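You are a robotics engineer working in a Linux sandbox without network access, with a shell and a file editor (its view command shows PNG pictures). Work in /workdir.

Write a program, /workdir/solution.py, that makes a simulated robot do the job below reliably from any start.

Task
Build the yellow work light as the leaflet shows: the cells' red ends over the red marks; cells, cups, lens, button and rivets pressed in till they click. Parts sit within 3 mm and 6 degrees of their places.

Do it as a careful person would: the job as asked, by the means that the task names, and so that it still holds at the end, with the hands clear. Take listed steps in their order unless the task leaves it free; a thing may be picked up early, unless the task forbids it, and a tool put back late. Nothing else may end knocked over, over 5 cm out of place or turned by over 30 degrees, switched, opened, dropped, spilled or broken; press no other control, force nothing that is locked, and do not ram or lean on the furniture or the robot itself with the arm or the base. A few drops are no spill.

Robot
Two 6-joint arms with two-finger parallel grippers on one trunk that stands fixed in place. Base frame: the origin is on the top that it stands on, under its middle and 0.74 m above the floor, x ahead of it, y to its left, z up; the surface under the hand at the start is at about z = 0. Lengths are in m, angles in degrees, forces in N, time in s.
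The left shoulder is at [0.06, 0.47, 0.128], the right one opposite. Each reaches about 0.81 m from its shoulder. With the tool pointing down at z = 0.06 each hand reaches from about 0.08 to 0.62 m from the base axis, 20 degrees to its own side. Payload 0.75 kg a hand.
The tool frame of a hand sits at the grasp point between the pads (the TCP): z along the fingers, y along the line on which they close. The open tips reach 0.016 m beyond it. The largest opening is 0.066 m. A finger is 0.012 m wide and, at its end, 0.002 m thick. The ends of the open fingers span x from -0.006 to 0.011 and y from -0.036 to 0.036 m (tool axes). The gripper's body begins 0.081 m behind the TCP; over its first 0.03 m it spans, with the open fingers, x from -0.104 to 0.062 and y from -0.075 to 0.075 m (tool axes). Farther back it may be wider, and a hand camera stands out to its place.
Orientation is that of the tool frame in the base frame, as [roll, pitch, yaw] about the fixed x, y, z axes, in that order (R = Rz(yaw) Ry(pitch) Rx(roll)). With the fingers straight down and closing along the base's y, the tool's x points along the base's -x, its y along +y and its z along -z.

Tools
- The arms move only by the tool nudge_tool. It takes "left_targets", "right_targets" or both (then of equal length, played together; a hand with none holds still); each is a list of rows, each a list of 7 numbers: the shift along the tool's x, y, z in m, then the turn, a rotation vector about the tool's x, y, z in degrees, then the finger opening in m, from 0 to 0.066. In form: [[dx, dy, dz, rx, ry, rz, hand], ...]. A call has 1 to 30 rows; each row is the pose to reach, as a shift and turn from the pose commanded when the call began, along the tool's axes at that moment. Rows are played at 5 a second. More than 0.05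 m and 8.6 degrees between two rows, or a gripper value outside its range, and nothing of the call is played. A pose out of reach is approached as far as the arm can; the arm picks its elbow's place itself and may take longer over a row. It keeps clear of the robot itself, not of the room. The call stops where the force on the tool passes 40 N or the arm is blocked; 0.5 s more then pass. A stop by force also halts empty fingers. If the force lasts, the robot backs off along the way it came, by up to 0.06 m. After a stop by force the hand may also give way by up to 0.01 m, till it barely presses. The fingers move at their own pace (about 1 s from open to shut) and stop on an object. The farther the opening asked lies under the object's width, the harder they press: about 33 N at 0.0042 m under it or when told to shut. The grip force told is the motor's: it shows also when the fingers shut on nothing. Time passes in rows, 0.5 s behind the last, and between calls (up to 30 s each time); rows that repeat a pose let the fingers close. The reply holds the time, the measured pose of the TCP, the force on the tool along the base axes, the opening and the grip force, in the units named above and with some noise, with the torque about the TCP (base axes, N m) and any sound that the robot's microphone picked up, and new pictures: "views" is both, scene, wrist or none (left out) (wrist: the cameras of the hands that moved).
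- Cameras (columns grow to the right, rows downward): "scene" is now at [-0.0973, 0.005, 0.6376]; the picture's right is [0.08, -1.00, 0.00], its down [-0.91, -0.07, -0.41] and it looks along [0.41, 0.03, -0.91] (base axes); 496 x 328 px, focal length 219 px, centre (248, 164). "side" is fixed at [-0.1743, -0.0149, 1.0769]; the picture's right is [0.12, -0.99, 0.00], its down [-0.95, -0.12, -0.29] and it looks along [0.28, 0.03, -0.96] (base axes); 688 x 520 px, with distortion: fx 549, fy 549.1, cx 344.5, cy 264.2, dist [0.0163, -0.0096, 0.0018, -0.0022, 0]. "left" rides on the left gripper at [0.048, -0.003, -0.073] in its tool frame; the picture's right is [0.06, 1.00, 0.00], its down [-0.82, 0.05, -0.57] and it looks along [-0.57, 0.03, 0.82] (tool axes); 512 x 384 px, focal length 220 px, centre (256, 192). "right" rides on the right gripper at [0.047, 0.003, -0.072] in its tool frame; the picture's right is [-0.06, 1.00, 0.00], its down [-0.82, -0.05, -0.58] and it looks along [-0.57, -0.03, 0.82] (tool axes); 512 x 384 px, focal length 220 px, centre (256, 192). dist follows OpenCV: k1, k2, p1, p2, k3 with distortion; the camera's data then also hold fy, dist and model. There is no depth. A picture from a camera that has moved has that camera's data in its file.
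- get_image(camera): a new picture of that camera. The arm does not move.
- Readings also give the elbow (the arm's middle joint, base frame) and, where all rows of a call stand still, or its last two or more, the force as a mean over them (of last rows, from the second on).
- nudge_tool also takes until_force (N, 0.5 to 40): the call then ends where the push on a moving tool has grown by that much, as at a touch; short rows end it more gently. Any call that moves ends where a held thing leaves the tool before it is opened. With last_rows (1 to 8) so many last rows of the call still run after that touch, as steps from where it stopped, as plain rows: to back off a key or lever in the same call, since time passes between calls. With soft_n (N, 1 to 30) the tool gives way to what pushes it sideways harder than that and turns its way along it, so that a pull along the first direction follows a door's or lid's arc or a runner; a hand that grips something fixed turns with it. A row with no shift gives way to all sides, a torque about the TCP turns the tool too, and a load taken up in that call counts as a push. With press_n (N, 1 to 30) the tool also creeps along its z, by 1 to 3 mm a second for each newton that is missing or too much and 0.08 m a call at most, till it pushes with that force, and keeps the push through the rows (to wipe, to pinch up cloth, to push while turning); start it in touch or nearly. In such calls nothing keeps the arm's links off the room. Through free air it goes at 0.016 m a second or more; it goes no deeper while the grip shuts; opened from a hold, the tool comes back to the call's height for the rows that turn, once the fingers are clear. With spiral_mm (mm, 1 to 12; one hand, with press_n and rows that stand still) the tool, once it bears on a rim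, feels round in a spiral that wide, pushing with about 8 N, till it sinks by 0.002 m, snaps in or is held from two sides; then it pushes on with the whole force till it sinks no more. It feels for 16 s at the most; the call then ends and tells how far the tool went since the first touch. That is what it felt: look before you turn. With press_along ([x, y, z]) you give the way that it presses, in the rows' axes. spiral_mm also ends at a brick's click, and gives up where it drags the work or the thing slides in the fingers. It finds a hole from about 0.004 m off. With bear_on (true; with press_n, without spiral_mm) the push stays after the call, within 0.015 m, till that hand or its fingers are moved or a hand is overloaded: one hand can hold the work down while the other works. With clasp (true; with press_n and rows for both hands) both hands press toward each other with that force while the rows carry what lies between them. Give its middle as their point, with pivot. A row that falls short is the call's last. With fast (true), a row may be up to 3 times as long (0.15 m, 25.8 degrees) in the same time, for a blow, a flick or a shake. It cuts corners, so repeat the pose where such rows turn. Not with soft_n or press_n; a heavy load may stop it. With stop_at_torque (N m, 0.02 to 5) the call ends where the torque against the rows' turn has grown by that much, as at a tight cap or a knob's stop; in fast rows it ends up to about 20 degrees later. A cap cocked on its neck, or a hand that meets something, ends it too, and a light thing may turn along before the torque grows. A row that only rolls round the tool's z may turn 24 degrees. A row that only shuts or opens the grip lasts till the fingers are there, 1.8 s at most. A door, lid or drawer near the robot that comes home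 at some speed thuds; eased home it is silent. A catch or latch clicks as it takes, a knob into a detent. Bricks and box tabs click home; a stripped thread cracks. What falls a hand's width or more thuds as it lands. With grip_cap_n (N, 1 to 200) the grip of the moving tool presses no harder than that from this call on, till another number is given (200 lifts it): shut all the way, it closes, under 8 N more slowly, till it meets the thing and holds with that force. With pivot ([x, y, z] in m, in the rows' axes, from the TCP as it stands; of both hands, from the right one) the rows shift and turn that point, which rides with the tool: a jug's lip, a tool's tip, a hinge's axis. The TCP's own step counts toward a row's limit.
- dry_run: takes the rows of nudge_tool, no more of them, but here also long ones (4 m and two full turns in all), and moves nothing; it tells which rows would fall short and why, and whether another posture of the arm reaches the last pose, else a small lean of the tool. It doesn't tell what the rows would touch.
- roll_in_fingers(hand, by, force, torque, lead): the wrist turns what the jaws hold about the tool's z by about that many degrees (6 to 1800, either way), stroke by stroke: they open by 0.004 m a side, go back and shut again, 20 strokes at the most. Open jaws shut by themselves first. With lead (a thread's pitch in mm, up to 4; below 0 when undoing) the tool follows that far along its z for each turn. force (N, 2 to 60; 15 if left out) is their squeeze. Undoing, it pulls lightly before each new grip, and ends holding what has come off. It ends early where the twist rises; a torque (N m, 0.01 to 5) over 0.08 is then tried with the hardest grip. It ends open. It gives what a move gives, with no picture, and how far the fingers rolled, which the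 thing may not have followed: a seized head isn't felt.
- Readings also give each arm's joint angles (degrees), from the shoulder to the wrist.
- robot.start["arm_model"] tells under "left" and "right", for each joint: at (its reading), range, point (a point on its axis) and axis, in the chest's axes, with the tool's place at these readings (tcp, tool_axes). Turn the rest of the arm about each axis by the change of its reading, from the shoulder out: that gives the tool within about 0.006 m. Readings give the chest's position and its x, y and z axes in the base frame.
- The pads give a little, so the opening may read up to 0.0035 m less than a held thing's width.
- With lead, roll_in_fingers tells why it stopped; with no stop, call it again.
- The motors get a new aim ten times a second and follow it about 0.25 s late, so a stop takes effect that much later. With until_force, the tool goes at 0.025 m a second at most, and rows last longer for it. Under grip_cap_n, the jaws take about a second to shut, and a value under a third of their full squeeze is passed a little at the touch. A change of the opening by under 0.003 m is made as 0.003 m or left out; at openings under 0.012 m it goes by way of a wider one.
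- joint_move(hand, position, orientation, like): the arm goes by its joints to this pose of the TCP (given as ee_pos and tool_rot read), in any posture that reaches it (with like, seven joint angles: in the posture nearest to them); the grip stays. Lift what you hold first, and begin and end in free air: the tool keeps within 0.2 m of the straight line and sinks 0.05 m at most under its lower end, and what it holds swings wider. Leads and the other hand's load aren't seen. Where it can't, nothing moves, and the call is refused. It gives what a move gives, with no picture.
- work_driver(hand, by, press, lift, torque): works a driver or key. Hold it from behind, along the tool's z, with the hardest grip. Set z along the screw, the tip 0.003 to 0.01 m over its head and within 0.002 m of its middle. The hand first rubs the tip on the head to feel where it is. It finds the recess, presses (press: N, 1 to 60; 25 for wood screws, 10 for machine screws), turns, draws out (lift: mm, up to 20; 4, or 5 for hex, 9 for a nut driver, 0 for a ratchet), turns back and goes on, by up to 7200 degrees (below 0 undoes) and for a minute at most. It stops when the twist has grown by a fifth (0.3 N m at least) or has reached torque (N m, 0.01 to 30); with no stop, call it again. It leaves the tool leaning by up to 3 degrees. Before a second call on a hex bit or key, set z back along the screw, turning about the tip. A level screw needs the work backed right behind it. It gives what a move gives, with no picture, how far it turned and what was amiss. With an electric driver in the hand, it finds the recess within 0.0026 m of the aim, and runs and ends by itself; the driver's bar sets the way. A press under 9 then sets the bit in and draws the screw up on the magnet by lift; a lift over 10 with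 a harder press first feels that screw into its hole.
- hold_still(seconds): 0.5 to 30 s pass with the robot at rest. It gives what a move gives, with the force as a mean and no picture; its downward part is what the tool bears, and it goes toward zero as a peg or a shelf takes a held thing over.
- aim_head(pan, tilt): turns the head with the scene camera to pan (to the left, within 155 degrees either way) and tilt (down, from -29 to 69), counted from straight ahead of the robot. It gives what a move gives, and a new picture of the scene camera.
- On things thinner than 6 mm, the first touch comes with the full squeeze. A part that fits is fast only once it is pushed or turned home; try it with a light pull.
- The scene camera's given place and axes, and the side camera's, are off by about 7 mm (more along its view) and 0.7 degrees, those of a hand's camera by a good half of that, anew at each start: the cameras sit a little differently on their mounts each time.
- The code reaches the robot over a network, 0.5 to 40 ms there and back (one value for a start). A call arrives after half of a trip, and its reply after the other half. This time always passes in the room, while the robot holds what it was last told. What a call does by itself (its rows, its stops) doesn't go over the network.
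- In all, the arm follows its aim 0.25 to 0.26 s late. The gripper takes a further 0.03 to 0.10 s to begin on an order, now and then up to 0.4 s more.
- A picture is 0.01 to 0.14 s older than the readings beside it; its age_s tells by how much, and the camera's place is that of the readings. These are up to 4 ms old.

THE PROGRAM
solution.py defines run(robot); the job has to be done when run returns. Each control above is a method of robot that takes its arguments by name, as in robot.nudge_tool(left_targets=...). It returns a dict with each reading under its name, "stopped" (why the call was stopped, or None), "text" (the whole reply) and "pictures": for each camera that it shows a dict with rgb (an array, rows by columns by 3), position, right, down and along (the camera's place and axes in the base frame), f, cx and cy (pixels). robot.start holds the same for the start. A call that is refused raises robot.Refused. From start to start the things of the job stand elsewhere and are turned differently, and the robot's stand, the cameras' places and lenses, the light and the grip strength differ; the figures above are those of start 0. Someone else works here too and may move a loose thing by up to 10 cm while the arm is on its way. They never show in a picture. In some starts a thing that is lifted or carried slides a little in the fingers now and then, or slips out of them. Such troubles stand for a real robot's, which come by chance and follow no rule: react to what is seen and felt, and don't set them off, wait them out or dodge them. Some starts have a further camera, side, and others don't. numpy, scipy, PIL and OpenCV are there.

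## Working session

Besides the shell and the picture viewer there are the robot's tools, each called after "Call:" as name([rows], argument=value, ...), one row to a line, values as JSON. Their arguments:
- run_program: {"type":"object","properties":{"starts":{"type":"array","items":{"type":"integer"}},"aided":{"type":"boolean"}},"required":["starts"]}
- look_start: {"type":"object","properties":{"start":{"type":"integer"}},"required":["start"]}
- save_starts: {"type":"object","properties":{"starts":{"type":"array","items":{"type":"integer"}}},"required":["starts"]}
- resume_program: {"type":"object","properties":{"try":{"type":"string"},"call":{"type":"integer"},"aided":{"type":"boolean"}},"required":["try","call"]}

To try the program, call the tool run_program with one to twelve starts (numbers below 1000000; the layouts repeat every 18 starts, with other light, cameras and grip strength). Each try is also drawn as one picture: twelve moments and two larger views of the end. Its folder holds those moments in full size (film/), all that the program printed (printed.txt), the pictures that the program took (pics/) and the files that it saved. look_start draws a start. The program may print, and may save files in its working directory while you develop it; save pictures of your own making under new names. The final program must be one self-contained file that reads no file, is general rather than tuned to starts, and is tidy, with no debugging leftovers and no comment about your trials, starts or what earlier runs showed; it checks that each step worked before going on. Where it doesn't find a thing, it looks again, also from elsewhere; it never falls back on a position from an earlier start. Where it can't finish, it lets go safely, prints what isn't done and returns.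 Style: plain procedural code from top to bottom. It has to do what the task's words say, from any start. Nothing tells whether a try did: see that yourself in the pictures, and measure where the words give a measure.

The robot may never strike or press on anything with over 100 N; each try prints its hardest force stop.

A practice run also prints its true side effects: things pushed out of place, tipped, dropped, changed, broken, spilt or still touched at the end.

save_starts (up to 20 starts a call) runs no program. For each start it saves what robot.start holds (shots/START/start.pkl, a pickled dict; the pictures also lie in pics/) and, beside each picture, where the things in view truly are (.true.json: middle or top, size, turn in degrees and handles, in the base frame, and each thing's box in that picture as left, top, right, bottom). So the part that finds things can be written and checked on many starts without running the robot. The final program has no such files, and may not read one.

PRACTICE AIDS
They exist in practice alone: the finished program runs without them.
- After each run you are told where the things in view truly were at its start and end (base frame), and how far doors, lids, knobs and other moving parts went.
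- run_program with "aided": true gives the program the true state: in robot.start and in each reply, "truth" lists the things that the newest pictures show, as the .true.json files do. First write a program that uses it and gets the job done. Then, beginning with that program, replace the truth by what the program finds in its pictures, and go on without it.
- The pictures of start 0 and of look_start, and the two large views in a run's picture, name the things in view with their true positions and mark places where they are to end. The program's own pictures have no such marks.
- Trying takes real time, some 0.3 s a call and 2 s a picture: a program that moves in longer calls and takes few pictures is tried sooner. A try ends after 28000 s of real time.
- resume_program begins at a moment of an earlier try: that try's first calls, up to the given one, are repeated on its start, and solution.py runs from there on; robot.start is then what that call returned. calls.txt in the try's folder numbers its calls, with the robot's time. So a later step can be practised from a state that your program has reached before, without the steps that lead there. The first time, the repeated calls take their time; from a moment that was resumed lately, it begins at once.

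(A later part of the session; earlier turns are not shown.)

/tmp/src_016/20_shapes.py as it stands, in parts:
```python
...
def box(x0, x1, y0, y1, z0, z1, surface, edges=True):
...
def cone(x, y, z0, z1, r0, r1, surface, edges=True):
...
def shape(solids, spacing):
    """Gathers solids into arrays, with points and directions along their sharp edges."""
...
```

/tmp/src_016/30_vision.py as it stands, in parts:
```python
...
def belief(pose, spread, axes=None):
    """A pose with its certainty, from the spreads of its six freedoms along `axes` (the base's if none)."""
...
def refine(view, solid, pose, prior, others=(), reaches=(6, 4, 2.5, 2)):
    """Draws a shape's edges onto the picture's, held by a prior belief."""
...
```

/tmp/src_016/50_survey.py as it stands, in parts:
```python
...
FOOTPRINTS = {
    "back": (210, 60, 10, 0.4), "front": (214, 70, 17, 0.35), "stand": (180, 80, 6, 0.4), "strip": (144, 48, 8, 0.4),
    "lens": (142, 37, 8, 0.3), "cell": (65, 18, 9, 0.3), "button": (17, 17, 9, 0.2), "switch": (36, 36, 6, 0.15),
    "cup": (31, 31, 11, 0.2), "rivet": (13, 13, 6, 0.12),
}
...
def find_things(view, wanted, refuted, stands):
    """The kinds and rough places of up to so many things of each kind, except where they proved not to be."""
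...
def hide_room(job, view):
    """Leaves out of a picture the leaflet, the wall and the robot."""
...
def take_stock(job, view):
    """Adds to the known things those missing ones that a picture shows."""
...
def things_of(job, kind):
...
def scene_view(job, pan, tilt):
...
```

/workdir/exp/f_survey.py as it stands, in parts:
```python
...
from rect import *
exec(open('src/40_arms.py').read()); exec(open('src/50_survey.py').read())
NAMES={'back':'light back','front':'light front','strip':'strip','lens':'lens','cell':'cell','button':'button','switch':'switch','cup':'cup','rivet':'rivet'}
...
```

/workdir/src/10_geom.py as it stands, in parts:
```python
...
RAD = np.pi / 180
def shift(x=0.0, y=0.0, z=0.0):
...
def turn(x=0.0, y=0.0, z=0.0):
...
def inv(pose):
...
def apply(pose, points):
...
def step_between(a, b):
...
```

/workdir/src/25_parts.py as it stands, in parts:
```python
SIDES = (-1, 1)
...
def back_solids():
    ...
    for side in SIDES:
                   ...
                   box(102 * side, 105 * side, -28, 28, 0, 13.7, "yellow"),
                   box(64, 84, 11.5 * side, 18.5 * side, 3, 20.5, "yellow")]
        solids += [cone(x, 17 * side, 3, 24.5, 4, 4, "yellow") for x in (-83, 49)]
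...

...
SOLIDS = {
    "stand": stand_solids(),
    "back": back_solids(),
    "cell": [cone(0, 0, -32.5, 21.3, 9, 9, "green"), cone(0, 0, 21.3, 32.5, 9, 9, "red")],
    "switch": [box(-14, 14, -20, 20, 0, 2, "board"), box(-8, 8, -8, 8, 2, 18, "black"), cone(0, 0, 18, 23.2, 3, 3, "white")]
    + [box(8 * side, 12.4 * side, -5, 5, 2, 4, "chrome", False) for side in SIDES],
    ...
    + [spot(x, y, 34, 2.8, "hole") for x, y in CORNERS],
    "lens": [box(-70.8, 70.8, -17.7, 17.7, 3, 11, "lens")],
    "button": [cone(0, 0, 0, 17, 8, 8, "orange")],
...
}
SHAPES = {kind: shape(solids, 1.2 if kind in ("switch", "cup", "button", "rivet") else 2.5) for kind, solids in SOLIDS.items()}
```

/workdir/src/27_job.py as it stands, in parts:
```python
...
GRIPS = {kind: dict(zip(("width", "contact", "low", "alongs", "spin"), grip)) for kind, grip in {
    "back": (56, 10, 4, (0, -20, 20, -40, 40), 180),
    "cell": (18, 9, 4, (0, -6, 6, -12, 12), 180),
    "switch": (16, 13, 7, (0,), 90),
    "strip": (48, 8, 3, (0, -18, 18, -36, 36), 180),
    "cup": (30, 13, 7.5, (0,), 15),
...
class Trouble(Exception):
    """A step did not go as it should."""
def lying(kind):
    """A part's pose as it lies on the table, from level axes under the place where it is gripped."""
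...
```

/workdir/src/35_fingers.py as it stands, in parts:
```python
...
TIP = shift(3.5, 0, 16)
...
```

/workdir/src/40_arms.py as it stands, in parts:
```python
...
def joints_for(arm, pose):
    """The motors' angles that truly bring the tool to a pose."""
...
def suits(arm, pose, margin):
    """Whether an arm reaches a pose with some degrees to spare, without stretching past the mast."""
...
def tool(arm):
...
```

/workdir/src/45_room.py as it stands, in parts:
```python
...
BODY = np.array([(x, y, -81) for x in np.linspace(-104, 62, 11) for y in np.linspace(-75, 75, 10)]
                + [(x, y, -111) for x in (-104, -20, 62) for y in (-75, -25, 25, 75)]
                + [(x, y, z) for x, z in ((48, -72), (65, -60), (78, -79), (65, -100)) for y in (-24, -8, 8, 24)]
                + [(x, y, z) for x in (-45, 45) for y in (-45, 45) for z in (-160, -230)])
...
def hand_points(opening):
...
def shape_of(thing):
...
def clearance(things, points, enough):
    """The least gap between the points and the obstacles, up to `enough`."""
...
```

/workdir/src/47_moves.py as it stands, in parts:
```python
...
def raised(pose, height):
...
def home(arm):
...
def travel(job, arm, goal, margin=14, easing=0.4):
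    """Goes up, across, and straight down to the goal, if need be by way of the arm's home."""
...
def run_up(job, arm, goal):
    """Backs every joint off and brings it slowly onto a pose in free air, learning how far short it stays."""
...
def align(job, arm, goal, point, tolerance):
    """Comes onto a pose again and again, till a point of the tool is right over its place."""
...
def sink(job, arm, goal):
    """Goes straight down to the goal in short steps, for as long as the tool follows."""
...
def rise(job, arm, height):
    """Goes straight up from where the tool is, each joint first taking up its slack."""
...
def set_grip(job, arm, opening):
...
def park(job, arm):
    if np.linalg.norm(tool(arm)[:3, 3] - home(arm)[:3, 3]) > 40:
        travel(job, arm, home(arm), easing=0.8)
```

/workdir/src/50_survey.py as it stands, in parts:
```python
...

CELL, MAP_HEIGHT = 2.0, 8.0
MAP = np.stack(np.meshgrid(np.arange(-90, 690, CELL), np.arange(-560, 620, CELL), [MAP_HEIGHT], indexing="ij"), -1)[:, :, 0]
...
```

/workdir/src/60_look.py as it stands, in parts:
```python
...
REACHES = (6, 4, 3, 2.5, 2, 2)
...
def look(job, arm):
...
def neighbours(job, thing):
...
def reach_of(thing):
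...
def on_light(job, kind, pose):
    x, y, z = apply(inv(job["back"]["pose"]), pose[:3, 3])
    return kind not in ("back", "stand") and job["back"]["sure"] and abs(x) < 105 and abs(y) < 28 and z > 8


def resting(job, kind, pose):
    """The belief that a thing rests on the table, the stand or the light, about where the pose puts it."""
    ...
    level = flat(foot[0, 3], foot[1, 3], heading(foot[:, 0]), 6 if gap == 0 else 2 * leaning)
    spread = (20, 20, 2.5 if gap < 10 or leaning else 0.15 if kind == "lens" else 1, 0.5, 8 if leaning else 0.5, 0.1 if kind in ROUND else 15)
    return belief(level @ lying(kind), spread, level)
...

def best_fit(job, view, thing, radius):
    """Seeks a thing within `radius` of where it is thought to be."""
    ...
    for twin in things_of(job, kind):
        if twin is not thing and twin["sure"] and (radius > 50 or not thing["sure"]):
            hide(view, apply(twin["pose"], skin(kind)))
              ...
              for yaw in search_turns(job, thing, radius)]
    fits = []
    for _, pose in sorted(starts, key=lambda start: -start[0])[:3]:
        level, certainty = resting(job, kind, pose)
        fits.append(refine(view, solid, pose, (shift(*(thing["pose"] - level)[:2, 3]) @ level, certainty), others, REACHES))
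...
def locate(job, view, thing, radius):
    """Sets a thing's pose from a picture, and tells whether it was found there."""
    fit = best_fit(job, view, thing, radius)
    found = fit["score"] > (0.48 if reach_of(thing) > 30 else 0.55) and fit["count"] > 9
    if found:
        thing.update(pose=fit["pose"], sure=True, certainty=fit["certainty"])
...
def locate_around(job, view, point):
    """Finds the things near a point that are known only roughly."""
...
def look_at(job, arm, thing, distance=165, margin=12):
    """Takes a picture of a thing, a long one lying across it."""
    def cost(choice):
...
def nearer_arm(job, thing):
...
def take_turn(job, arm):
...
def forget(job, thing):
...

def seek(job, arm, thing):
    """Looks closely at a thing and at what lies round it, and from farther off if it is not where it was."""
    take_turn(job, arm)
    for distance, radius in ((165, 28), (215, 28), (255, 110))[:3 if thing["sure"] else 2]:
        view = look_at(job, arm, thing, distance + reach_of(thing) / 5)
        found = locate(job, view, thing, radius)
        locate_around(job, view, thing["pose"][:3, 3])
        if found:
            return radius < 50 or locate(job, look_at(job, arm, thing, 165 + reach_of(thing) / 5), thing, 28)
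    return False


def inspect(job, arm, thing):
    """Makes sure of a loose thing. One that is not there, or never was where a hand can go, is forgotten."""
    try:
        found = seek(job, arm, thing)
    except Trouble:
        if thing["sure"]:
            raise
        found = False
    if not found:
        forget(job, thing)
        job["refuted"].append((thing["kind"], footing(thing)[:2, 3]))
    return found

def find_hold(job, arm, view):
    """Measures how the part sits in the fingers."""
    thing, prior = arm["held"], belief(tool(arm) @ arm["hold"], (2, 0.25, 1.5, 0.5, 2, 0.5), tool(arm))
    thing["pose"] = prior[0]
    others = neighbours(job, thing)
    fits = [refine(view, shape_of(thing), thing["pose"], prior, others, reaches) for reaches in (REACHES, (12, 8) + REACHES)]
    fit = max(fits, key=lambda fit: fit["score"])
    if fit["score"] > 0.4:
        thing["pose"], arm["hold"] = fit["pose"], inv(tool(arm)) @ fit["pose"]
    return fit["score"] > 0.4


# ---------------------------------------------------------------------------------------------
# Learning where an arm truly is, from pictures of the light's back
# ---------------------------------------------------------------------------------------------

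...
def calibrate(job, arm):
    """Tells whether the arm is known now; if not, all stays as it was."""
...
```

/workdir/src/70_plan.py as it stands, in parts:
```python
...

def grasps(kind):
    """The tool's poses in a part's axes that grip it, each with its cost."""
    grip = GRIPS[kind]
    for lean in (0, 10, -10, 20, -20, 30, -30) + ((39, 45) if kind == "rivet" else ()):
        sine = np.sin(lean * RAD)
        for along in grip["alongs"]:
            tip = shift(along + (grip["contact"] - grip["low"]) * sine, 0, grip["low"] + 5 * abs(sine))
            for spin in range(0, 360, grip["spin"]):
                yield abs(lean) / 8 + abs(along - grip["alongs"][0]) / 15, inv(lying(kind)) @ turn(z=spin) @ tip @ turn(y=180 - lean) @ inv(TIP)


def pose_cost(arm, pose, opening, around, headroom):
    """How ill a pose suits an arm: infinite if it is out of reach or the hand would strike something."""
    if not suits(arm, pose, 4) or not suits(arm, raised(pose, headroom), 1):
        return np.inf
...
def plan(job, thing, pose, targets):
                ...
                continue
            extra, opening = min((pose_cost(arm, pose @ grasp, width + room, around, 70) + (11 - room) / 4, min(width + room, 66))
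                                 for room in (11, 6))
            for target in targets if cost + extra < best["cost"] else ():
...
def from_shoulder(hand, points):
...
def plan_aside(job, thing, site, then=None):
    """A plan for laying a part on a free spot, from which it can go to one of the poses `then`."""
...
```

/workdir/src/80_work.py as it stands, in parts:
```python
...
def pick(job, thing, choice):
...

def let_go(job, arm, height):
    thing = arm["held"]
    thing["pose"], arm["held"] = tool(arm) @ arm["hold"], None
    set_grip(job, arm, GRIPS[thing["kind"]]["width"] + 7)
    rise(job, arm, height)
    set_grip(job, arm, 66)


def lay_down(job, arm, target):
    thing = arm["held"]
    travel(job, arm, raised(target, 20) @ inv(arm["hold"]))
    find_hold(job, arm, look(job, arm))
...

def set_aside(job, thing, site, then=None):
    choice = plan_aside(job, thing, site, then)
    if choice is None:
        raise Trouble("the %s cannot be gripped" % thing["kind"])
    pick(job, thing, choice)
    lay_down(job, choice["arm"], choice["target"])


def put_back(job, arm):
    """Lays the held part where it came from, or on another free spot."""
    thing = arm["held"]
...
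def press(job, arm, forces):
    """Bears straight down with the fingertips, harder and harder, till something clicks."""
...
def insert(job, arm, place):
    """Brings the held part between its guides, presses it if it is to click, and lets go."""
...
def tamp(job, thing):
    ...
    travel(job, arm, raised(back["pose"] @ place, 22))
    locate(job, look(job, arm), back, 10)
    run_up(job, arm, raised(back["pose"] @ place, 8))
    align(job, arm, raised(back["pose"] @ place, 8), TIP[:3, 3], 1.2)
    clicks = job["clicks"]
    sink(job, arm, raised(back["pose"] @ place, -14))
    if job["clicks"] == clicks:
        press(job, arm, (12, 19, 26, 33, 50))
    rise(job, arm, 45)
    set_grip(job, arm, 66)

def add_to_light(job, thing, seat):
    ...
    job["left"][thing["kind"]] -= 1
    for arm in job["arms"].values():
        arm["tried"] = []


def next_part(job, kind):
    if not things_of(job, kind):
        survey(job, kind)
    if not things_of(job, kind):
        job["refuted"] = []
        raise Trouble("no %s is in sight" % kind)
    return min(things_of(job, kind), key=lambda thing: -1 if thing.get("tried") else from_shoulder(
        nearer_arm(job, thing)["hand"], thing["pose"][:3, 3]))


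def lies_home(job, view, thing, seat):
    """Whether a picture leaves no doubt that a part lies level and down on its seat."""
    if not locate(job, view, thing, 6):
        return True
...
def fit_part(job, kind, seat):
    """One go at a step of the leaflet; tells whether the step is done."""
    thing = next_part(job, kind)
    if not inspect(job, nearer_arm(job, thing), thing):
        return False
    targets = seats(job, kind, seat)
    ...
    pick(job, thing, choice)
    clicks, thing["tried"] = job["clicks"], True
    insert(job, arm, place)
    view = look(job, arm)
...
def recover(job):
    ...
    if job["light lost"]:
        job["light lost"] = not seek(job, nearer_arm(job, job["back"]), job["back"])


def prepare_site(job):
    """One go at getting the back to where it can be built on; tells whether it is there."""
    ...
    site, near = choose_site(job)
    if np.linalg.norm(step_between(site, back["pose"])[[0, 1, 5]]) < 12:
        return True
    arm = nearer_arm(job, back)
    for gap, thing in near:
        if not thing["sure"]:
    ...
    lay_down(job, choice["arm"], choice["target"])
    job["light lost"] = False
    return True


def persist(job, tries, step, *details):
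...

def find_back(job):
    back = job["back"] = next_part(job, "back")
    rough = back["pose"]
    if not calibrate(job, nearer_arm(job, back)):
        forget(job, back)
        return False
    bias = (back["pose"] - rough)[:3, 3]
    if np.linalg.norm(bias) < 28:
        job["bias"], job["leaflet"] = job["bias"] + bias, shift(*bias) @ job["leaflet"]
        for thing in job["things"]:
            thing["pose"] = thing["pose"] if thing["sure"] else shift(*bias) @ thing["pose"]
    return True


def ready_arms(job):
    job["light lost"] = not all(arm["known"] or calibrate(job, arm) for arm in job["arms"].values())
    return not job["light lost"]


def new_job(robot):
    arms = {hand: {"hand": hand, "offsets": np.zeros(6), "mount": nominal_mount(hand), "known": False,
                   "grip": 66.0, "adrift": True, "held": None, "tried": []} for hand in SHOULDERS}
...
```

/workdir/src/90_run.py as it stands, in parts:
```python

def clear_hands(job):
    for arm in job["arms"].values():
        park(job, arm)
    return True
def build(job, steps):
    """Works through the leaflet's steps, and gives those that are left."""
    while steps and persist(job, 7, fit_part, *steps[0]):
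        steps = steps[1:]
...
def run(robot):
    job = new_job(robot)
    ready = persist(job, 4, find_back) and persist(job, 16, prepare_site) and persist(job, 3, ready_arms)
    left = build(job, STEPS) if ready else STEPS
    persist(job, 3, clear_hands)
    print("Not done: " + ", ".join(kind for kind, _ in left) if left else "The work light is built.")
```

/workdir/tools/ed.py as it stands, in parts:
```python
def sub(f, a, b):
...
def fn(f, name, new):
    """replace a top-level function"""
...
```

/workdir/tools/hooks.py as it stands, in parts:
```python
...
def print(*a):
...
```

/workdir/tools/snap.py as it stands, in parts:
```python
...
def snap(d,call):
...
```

View /workdir/v/a.png

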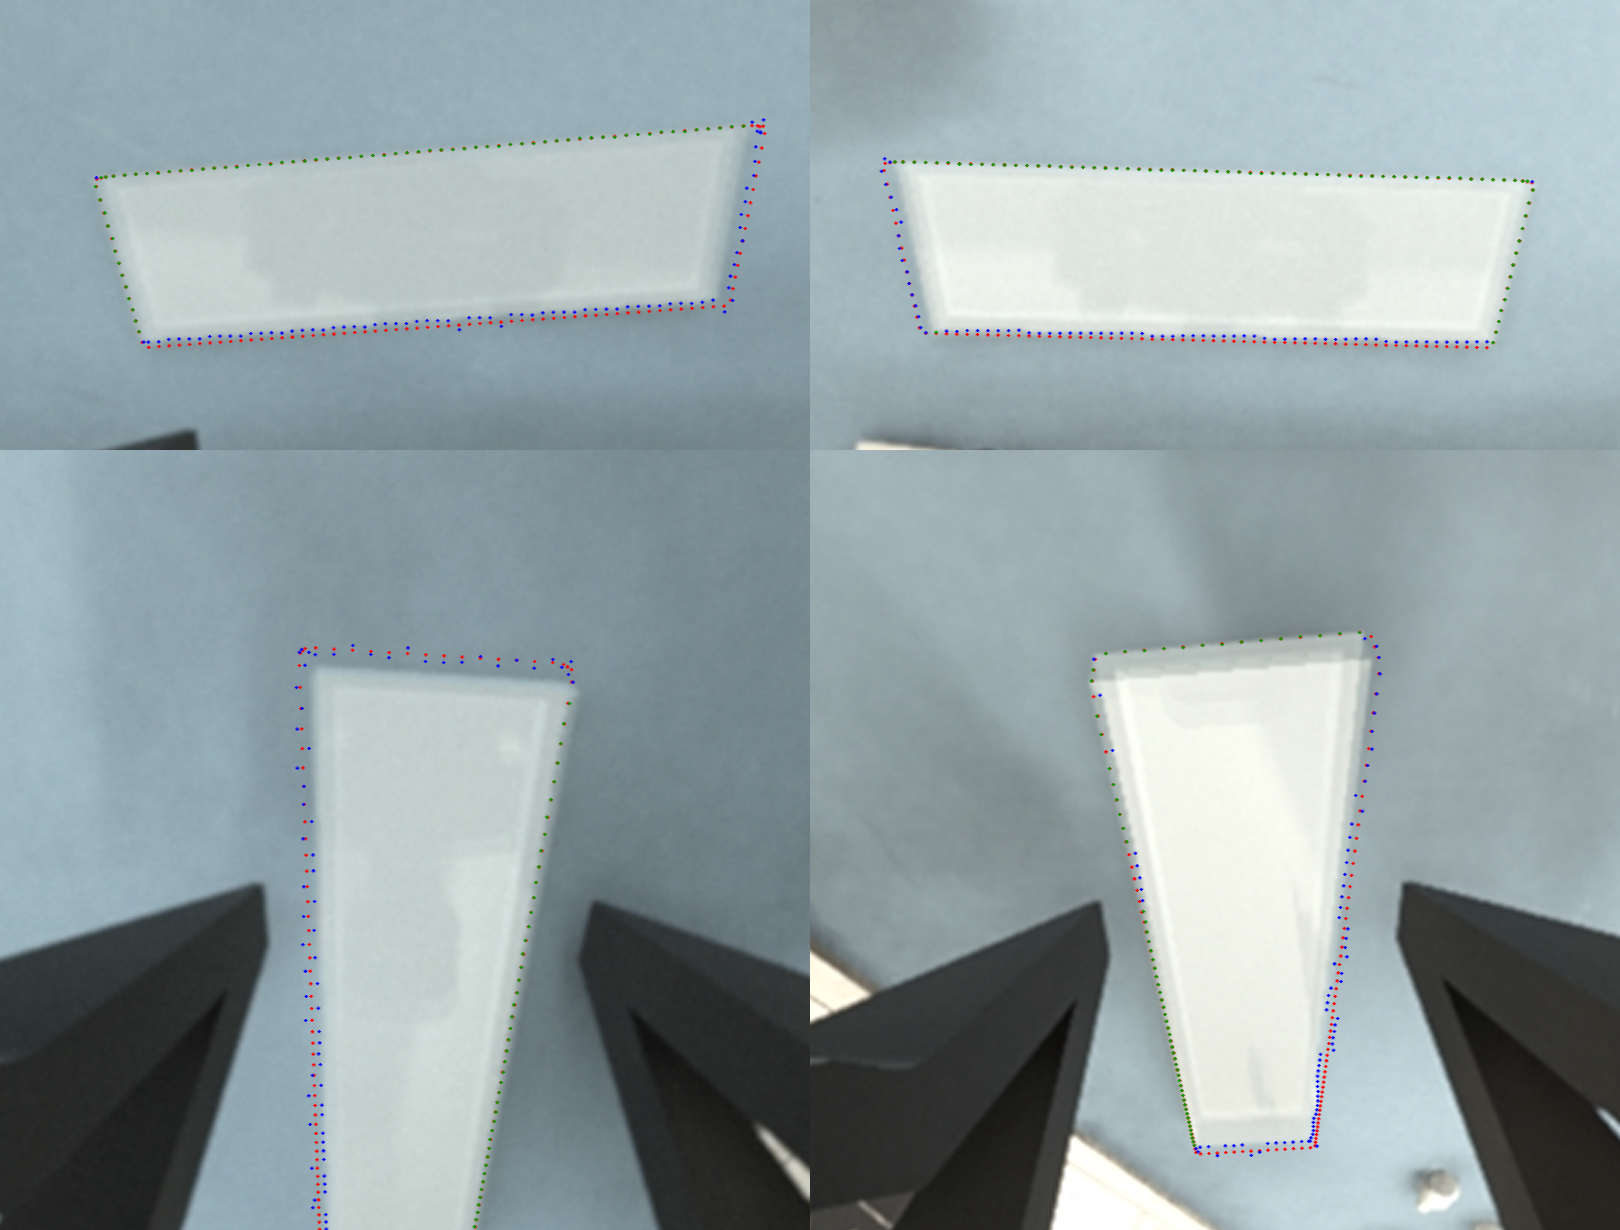

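```bash
cd /workdir && cat > /tmp/t.py <<'E'
import sys; A=sys.argv[1:]; sys.argv=['x']
exec(open('/workdir/tools/snap.py').read().split("if __name__")[0])
import re,itertools
cases=[]
for run,st in [(17,s) for s in (36,38,39,40,41,42)]+[(16,18),(16,23),(16,35)]:
    for l in open(f'/workdir/runs/0{run}_start{st}/trace.txt'):
        m=re.match(r' *(\d+) .* fit lens r(9|28) s([\d.]+) .* at \[(.*)\]',l)
        if m and (st,int(m[1])) not in [c[1:3] for c in cases] and float(m[3])>.4 and float(m[4].split()[2])<20: cases.append((run,st,int(m[1]),int(m[2])))
G=list(itertools.product((68.5,69.5,70.2,71),(16,16.6,17.2,17.8),(6,8,9.5,11))); S=[]
for run,st,c,r in cases:
    job,arm,view=snap(rundir(run,st),c); t=things_of(job,'lens')[0]; f=best_fit(job,view,t,r); s=[]
    for a,b,h in G:
        sh=shape([box(-a,a,-b,b,3,h,'lens')],2.5); s.append(refine(view,sh,f['pose'],resting(job,'lens',f['pose']),(),REACHES)['score'])
    S.append(s); print(st,c,r,'%.2f'%f['score'],G[np.argmax(s)],'%.2f'%max(s),end=' | ')
S=np.array(S); print()
for k in np.argsort(-S.mean(0))[:8]: print(G[k],S[:,k].mean().round(3),S[:,k].min().round(2))
E
python3 /tmp/t.py
```

```text
36 330 28 0.65 (69.5, 17.2, 11) 0.94 | 36 334 9 0.78 (70.2, 17.2, 9.5) 0.93 | 38 365 28 0.52 (69.5, 17.2, 9.5) 0.97 | 38 368 9 0.48 (71, 17.2, 9.5) 0.94 | 38 372 28 0.48 (69.5, 17.2, 9.5) 0.97 | 38 376 9 0.59 (70.2, 17.2, 9.5) 0.95 | 39 256 28 0.95 (71, 17.2, 11) 0.98 | 39 359 28 0.84 (70.2, 17.2, 9.5) 0.96 | 39 362 9 0.69 (70.2, 17.2, 9.5) 0.90 | 39 382 28 0.86 (70.2, 17.2, 11) 0.96 | 39 387 9 0.56 (70.2, 17.2, 9.5) 0.90 | 40 27 28 0.60 (69.5, 17.2, 11) 0.95 | 40 360 28 0.62 (69.5, 17.2, 11) 0.96 | 40 366 9 0.70 (70.2, 17.2, 11) 0.89 | 41 26 28 0.67 (70.2, 17.2, 9.5) 0.91 | 41 352 28 0.83 (70.2, 17.8, 9.5) 0.98 | 41 356 9 0.67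 (71, 17.2, 9.5) 0.95 | 42 327 28 0.81 (70.2, 16.6, 9.5) 0.97 | 42 332 9 0.48 (68.5, 16.6, 9.5) 0.81 | 42 337 28 0.80 (70.2, 16.6, 9.5) 0.97 | 42 342 9 0.52 (71, 17.2, 11) 0.88 | 23 27 28 0.54 (69.5, 17.2, 11) 0.92 | 23 418 28 0.80 (70.2, 17.8, 9.5) 0.95 | 23 421 9 0.70 (70.2, 17.2, 9.5) 0.95 | 23 439 28 0.67 (70.2, 17.8, 8) 0.97 | 23 442 9 0.70 (70.2, 17.2, 9.5) 0.91 | 35 158 28 0.95 (69.5, 17.8, 9.5) 0.94 | 35 387 28 0.70 (70.2, 17.2, 11) 0.95 | 35 390 9 0.77 (70.2, 17.8, 11) 0.93 | 35 519 28 0.72 (70.2, 17.2, 11) 0.92 | 35 522 9 0.81 (70.2, 17.8, 11) 0.92 | 
(69.5, 17.2, 11) 0.879 0.76
(68.5, 17.2, 11) 0.85 0.75
(70.2, 17.2, 9.5) 0.846 0.62
(70.2, 17.2, 11) 0.843 0.68
(69.5, 17.2, 9.5) 0.826 0.59
(71, 17.2, 11) 0.825 0.66
(71, 17.2, 9.5) 0.823 0.55
(71, 17.8, 6) 0.819 0.52
```

```bash
cd /workdir && python3 - <<'E'
s=open('/tmp/t.py').read()
s=s[:s.index('G=list')]+'''
G=[(70,17.2,10.2,.15),(70,17.2,10.2,.5),(70,17.2,10.2,1),(70,17.2,10.6,.5),(70.2,17.3,10.2,.5),(69.8,17.1,10.4,.5)]; S=[];Z=[]
for run,st,c,r in cases:
    job,arm,view=snap(rundir(run,st),c); t=things_of(job,'lens')[0]; f=best_fit(job,view,t,r); s=[];z=[]
    for a,b,h,sz in G:
        sh=shape([box(-a,a,-b,b,3,h,'lens')],2.5); lv=resting(job,'lens',f['pose'])[0]; q=refine(view,sh,f['pose'],belief(lv,(20,20,sz,.5,.5,15),lv),(),REACHES); s.append(q['score']); z.append(q['pose'][2,3])
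    S.append(s); Z.append(z)
S=np.array(S);Z=np.array(Z)
for k,g in enumerate(G): print(g,S[:,k].mean().round(3),np.sort(S[:,k])[:3].round(2),Z[:,k].mean().round(2),Z[:,k].std().round(2),abs(Z[:,k]).max().round(1))
'''
open('/tmp/t.py','w').write(s)
E
python3 /tmp/t.py
```

```text
(70, 17.2, 10.2, 0.15) 0.862 [0.64 0.65 0.71] -0.01 0.04 0.1
(70, 17.2, 10.2, 0.5) 0.878 [0.63 0.63 0.75] -0.02 0.34 0.7
(70, 17.2, 10.2, 1) 0.889 [0.63 0.63 0.78] 0.1 0.81 2.1
(70, 17.2, 10.6, 0.5) 0.877 [0.76 0.77 0.77] -0.09 0.34 0.7
(70.2, 17.3, 10.2, 0.5) 0.875 [0.73 0.73 0.77] -0.12 0.34 0.7
(69.8, 17.1, 10.4, 0.5) 0.874 [0.63 0.63 0.73] 0.08 0.31 0.9
```

```bash
cd /workdir && cp -r src /tmp/src_017 && python3 - <<'E'
import sys; sys.path.insert(0,'tools')
from ed import *
# A: pegs, grips
sub('25_parts.py','''                   box(64, 84, 11.5 * side, 18.5 * side, 3, 20.5, "yellow")]''','''                   box(64, 84, 11.5 * side, 18.5 * side, 3, 20.5, "yellow"),
                   cone(74, 15 * side, 20.5, 26.5, 2, 2, "yellow", False)]''')
sub('25_parts.py','box(-70.8, 70.8, -17.7, 17.7, 3, 11, "lens")','box(-70.1, 70.1, -17.2, 17.2, 3, 10.6, "lens")')
sub('27_job.py','"cell": (18, 9, 4,','"cell": (18, 9, 3,')
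sub('27_job.py','"switch": (16, 13, 7,','"switch": (16, 14, 9,')
sub('27_job.py','"strip": (48, 8, 3,','"strip": (48, 8, 2,')
sub('60_look.py','2.5 if gap < 10 or leaning else 0.15 if kind == "lens" else 1,','2.5 if gap < 10 or leaning else 1,')
fn('80_work.py','let_go','''
def let_go(job, arm, height):
    """Opens a little, but not so far that the fingers' backs bear on anything, and goes up."""
    thing = arm["held"]
    thing["pose"], arm["held"] = tool(arm) @ arm["hold"], None
    set_grip(job, arm, GRIPS[thing["kind"]]["width"] + 6)
    if arm["opening"] < arm["grip"] - 0.8:
        set_grip(job, arm, arm["opening"] - 3.2)
    rise(job, arm, height)
    set_grip(job, arm, 66)
''')
# B: head bias, wider looks, leaflet
fn('80_work.py','find_back','''
def find_back(job):
    back = job["back"] = next_part(job, "back")
    if not calibrate(job, nearer_arm(job, back)):
        forget(job, back)
    return back["sure"]


def correct_head(job):
    """Learns from the back, whose place is known now, how far off the head's camera is."""
    clear_hands(job)
    view = scene_view(job, *GLANCES[0])
    hide_room(job, view)
    for seen in find_things(view, {kind: int(kind == "back") for kind in FOOTPRINTS}, [], []):
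        bias = (job["back"]["pose"] - seen["pose"])[:3, 3]
        if np.linalg.norm(bias) < 50:
            job["bias"], job["leaflet"] = bias, shift(*bias) @ job["leaflet"]
            for thing in job["things"]:
                thing["pose"] = thing["pose"] if thing["sure"] else shift(*bias) @ thing["pose"]
    return True
''')
sub('50_survey.py','''    for arm in job["arms"].values():
        park(job, arm)
    for pan, tilt in ((0, 66), (20, 60), (-20, 60), (45, 62), (-45, 62), (0, 52)):
''','''    clear_hands(job)
    for pan, tilt in GLANCES:
''')
sub('50_survey.py','''CELL, MAP_HEIGHT = 2.0, 8.0''','''GLANCES = ((0, 66), (20, 60), (-20, 60), (45, 62), (-45, 62), (0, 52))
CELL, MAP_HEIGHT = 2.0, 8.0''')
fn('90_run.py','clear_hands','')
sub('47_moves.py','''        travel(job, arm, home(arm), easing=0.8)
''','''        travel(job, arm, home(arm), easing=0.8)


def clear_hands(job):
    for arm in job["arms"].values():
        park(job, arm)
    return True
''')
fn('60_look.py','seek','''
def seek(job, arm, thing):
    """Looks closely at a thing and at what lies round it, and from farther off if it is not where it was."""
    take_turn(job, arm)
    for distance, radius in ((165, 28), (215, 50), (255, 110)):
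        view = look_at(job, arm, thing, distance + reach_of(thing) / 5)
        found = locate(job, view, thing, radius)
        locate_around(job, view, thing["pose"][:3, 3])
        if found:
            return radius < 50 or locate(job, look_at(job, arm, thing, 165 + reach_of(thing) / 5), thing, 28)
    return False


def sweep(job, kind):
    """Looks the table over with the hands' cameras, spot by spot, till a thing of this kind is known."""
    for x, y in ((x, y * side) for side in SIDES[::-1] for x, y in ((170, 110), (370, 110), (400, 370), (190, 290))):
        spot = {"kind": kind, "pose": shift(x, y) @ lying(kind)}
        arm = nearer_arm(job, spot)
        take_turn(job, arm)
        take_stock(job, look_at(job, arm, spot, 280))
        if things_of(job, kind):
            return
''')
sub('60_look.py','''        if twin is not thing and twin["sure"] and (radius > 50 or not thing["sure"]):''','''        if twin is not thing and twin["sure"] and (radius > 28 or not thing["sure"]):''')
sub('60_look.py','''    fits = []
    for _, pose in sorted(starts, key=lambda start: -start[0])[:3]:
''','''    fits = []
    for _, pose in sorted(starts, key=lambda start: pictured(job, start[1]) - start[0])[:3]:
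''')
sub('60_look.py','''    found = fit["score"] > (0.48 if reach_of(thing) > 30 else 0.55) and fit["count"] > 9
''','''    found = fit["score"] > (0.48 if reach_of(thing) > 30 else 0.55) and fit["count"] > 9 and not pictured(job, fit["pose"])
''')
sub('60_look.py','''def best_fit(''','''def pictured(job, pose):
    """Whether a find lies behind the leaflet's foot, and so is only a drawing on it."""
    x, y, _ = apply(inv(job["leaflet"]), pose[:3, 3])
    return x > 15 and abs(y) < 205


def best_fit(''')
fn('60_look.py','find_hold','''
def find_hold(job, arm, view):
    """Measures how the part sits in the fingers, where it may have slid."""
    thing, pose = arm["held"], tool(arm) @ arm["hold"]
    thing["pose"], fits = pose, []
    solid = SHADED_RIVET if thing["kind"] == "rivet" and pose[2, 2] > 0.7 else shape_of(thing)
    prior, others = belief(pose, (2, 0.25, 1.5, 0.5, 2, 0.5), tool(arm)), neighbours(job, thing)
    for along, down in ((0, 0), (0, 4), (-4, 0), (4, 0)) + ((-9, 0), (9, 0)) * (reach_of(thing) > 30):
        fit = refine(view, solid, shift(*along * tool(arm)[:3, 0]) @ raised(pose, -down), prior, others, (8,) + REACHES)
        fits.append((fit["score"] * np.sqrt(fit["count"]) * (1 - np.linalg.norm((fit["pose"] - pose)[:3, 3]) / 80), fit))
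    fit = max(fits, key=lambda pair: pair[0])[1]
    if fit["score"] > 0.4:
        thing["pose"], arm["hold"] = fit["pose"], inv(tool(arm)) @ fit["pose"]
    return fit["score"] > 0.4
''')
sub('25_parts.py','''for kind, solids in SOLIDS.items()}
''','''for kind, solids in SOLIDS.items()}
SHADED_RIVET = shape([cone(0, 0, 14, 22, 6.1, 6.1, "black", False), cone(0, 0, 22, 23, 6.1, 5.7, "white")], 1.2)
''')
# C: grasps
fn('70_plan.py','grasps','''
def grasps(kind):
    """The tool's poses in a part's axes that grip it, each with its cost."""
    grip, slants = GRIPS[kind], [(lean, 0) for lean in (0, 10, -10, 20, -20, 30, -30)]
    slants += [(39, 0), (45, 0)] * (kind == "rivet")
    slants += [(lean, 12 * side) for lean in (0, 20, -20) for side in SIDES] * (kind in ("cell", "rivet"))
    for lean, roll in slants:
        sine, depth = np.sin(lean * RAD), grip["contact"] - grip["low"] - abs(roll) * (grip["width"] + 10) / 160
        for along in grip["alongs"]:
            tip = shift(along + depth * sine, 0, grip["contact"]) @ turn(x=roll) @ shift(z=5 * abs(sine) - depth)
            for spin in range(0, 360, grip["spin"]):
                yield (abs(lean) / 8 + abs(roll) / 2.5 + abs(along - grip["alongs"][0]) / 15,
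                       inv(lying(kind)) @ turn(z=spin) @ tip @ turn(y=180 - lean) @ inv(TIP))
''')
fn('70_plan.py','pose_cost','''
def pose_cost(arm, pose, opening, around, headroom, overlap=1):
    """How ill a pose suits an arm: infinite if it is out of reach, or the fingers overlap something by more than allowed."""
    if not suits(arm, pose, 4) or not suits(arm, raised(pose, headroom), 1):
        return np.inf
    q, points = joints_for(arm, pose), apply(pose, hand_points(opening))
    body = min(clearance(around, points[:len(BODY)], 7), points[:len(BODY), 2].min() - 3)
    gap = clearance(around, points[len(BODY):], body) if body > -1 else -np.inf
    repeats = sum(np.linalg.norm((pose - tried)[:3] * (50, 50, 50, 1)) < 25 for tried in arm["tried"])
    awkward = max(0, 48 - q[2]) / 8 + max(0, 30 - q[4]) / 8 + abs(q[5]) / 200
    return (7 - gap) ** 2 / 5 + 10 * (gap < -1) + awkward + 1.5 * repeats if gap > -overlap else np.inf
''')
sub('70_plan.py','pose_cost(arm, pose @ grasp, width + room, around, 70)','pose_cost(arm, pose @ grasp, width + room, around, 70, 5)')
sub('70_plan.py','for room in (11, 6))','for room in (11, 6, 4))')
fn('80_work.py','next_part','''
def next_part(job, kind):
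    """The part to take next: one that was left on the light, else the least tried and nearest."""
    for search in (survey, sweep):
        if not things_of(job, kind):
            search(job, kind)
    if not things_of(job, kind):
        job["refuted"] = []
        raise Trouble("no %s is in sight" % kind)
    return min(things_of(job, kind), key=lambda thing: (
        not on_light(job, kind, thing["pose"]), thing.get("troubles", 0),
        from_shoulder(nearer_arm(job, thing)["hand"], thing["pose"][:3, 3]) * (not thing.get("laid"))))
''')
fn('80_work.py','set_aside','''
def set_aside(job, thing, site, then=None):
    thing["troubles"] = thing.get("troubles", 0) + 1
    choice = plan_aside(job, thing, site, then)
    if choice is None:
        raise Trouble("the %s cannot be gripped" % thing["kind"])
    pick(job, thing, choice)
    lay_down(job, choice["arm"], choice["target"])
    thing.update(troubles=0, laid=True)
''')
sub('80_work.py','''    clicks, thing["tried"] = job["clicks"], True
''','''    clicks = job["clicks"]
''')
sub('60_look.py','''    x, y, z = apply(inv(job["back"]["pose"]), pose[:3, 3])
    return kind not in ("back", "stand") and job["back"]["sure"] and abs(x) < 105 and abs(y) < 28 and z > 8
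''','''    if kind in ("back", "stand"):
        return False
    x, y, z = apply(inv(job["back"]["pose"]), pose[:3, 3])
    return abs(x) < 105 and abs(y) < 28 and z > 8
''')
# D: the lens is checked before it is tamped
sub('80_work.py','''    locate(job, look(job, arm), back, 10)
    run_up(job, arm, raised(back["pose"] @ place, 8))
    align(job, arm, raised(back["pose"] @ place, 8), TIP[:3, 3], 1.2)
    clicks = job["clicks"]
    sink(job, arm, raised(back["pose"] @ place, -14))
    if job["clicks"] == clicks:
        press(job, arm, (12, 19, 26, 33, 50))
    rise(job, arm, 45)
''','''    view, clicks, meant = look(job, arm), job["clicks"], inv(back["pose"]) @ thing["pose"]
    locate(job, view, back, 10)
    thing["pose"] = back["pose"] @ meant
    if kind != "lens" or not locate(job, view, thing, 8) or np.linalg.norm(step_between(back["pose"] @ meant, thing["pose"])[:2]) < 3:
        run_up(job, arm, raised(back["pose"] @ place, 8))
        align(job, arm, raised(back["pose"] @ place, 8), TIP[:3, 3], 1.2)
        sink(job, arm, raised(back["pose"] @ place, -14))
        if job["clicks"] == clicks:
            press(job, arm, (12, 19, 26, 33, 50))
    rise(job, arm, 45)
''')
# F: the site is prepared anew when the light has been moved
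sub('80_work.py','''    """One go at a step of the leaflet; tells whether the step is done."""
''','''    """One go at a step of the leaflet; tells whether the step is done."""
    if np.linalg.norm((job["site"] - job["back"]["pose"])[:2, 3]) > 40 and not any(prepare_site(job) for _ in range(8)):
        return False
''')
sub('80_work.py','''    if np.linalg.norm(step_between(site, back["pose"])[[0, 1, 5]]) < 12:
        return True
''','''    if np.linalg.norm(step_between(site, back["pose"])[[0, 1, 5]]) < 12:
        job["site"] = site
        return True
''')
sub('80_work.py','''    job["light lost"] = False
    return True
''','''    job["light lost"], job["site"] = False, site
    return True
''')
sub('80_work.py','''        job["light lost"] = not seek(job, nearer_arm(job, job["back"]), job["back"])
''','''        if not seek(job, nearer_arm(job, job["back"]), job["back"]):
            raise Trouble("the light is not in sight")
        job["light lost"] = False
''')
sub('90_run.py','persist(job, 4, find_back) and persist(job, 16, prepare_site) and persist(job, 3, ready_arms)','all(persist(job, tries, step) for tries, step in ((4, find_back), (2, correct_head), (16, prepare_site), (3, ready_arms)))')
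sub('90_run.py','''    persist(job, 3, clear_hands)
''','''    job["light lost"] = False
    persist(job, 3, clear_hands)
''')
sub('90_run.py','persist(job, 7, fit_part','persist(job, 9, fit_part')
E
cat > /tmp/t.py <<'E'
import sys; A=sys.argv[1:]; sys.argv=['x']
exec(open('/workdir/tools/snap.py').read().split("if __name__")[0])
import re
for st in (36,37,38,39,40,41,42,43):
    out=[]
    for l in open(f'/workdir/runs/017_start{st}/trace.txt'):
        m=re.search(r'^ *(\d+) .* hold (\w+) +step \[(.*?)\]',l)
        if m:
            job,arm,view=snap(rundir(17,st),int(m[1])); h=arm['hold']; ok=find_hold(job,arm,view); v=-step_between(inv(h),inv(arm['hold'])); old=np.array(m[3].split(),float)
            if ok!=(m[2]=='True') or abs(v-old).max()>0.7 or not ok: out.append(f"{m[1]} {arm['held']['kind']} {m[2][0]}{'' if m[2][0]=='F' else old[[0,2,4]]}->{str(ok)[0]}{v[[0,2,4]].round(1) if ok else ''}")
    print(st,re.sub(' +',' ',' | '.join(out)))
E
python3 /tmp/t.py
```

```text
36 226 cup F->F | 255 cup F->F | 283 cup F->F | 341 lens T[-0.1 1.1 -0.2]->T[ 0.9 -1.4 0.4] | 347 lens T[-1.1 -0. 0.4]->T[-0.2 -2.2 1. ] | 363 lens T[ 0. -0.1 -0.2]->T[ 1. -2.4 0.4]
37 
38 139 cell T[ 0.3 -0.1 -0.4]->T[ 0.8 -0.9 0. ] | 250 cup F->F | 283 cup F->T[-0.1 0.1 0.2] | 383 lens T[-0.4 1.5 -0.4]->T[ 0.5 -0.8 0.2] | 388 lens T[-0.6 -0.6 0.4]->T[ 0.3 -3.1 1.1] | 511 rivet F->T[-0.4 0.1 -0.1] | 520 rivet F->T[ 0.1 0.1 -0.1] | 582 rivet F->T[ 0.3 0.1 -0. ] | 621 rivet T[ 0.2 0. -0.2]->T[ 0.6 -0.4 0.6] | 632 rivet T[ 0. -0. -0.1]->T[ 0.4 -0.5 0.8]
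39 206 cup F->F | 369 lens T[-4.3 0.8 0.9]->T[-3.3 -1.5 1.4] | 372 lens T[-0. 0.1 -0. ]->T[ 0.9 -2.3 0.5] | 394 lens T[-3.9 3.4 -0.4]->T[-3.2 1.1 0.2] | 399 lens T[-0.9 -2.4 1.3]->T[ 0.8 -4.9 1.6] | 415 lens T[ 0.1 -0.2 -0.3]->T[-0.8 0. -0.6] | 585 rivet F->T[-0. -0. 0.] | 637 rivet F->T[0.4 0. 0. ]
40 259 cup F->F | 289 cup F->F | 372 lens T[ 0.1 2.6 -1.1]->T[ 1. 0.4 -0.7] | 377 lens T[-1.1 -2.3 1.5]->T[ 1.2 -4.5 1.7] | 394 lens T[ 0.3 -0.3 -0.6]->T[ 1.3 -2.5 -0.1] | 495 rivet F->T[ 0.3 -0. 0.1] | 562 rivet F->T[ 1.1 0.3 -0.3]
41 242 cup F->F | 363 lens T[ 0. 1.1 -0.4]->T[ 0.8 1.1 -0.9] | 369 lens T[-1.3 -0.4 0.6]->T[ 1. -2.7 0.8] | 385 lens T[ 0.2 -0.3 -0.7]->T[ 2.4 -2.6 -0.4] | 487 rivet F->T[ 0.1 0.3 -0.4]
42 222 cup F->F | 278 cup F->F | 349 lens T[ 0.7 1.7 -1.2]->T[-4.3 2. 0.5] | 354 lens T[-1.5 0.6 0.4]->T[-4.9 -0.1 1.7] | 370 lens T[-1.1 0.2 -1.2]->T[-3.3 -1.1 -0.1] | 418 lens T[-0.2 -0. -0.1]->T[ 0.6 -0. -0.8] | 424 lens T[ 0.1 -0.5 0.3]->T[ 1.8 -2.9 0.6] | 483 rivet F->T[-0.1 -0. 0. ] | 577 rivet T[ 0.1 -0.2 -0.4]->T[ 0.4 -0.3 0.5]
43 214 cup T[-0.3 0.4 0.5]->T[ 2.4 -0.3 -1.4] | 246 cup F->F | 320 cup F->F
```

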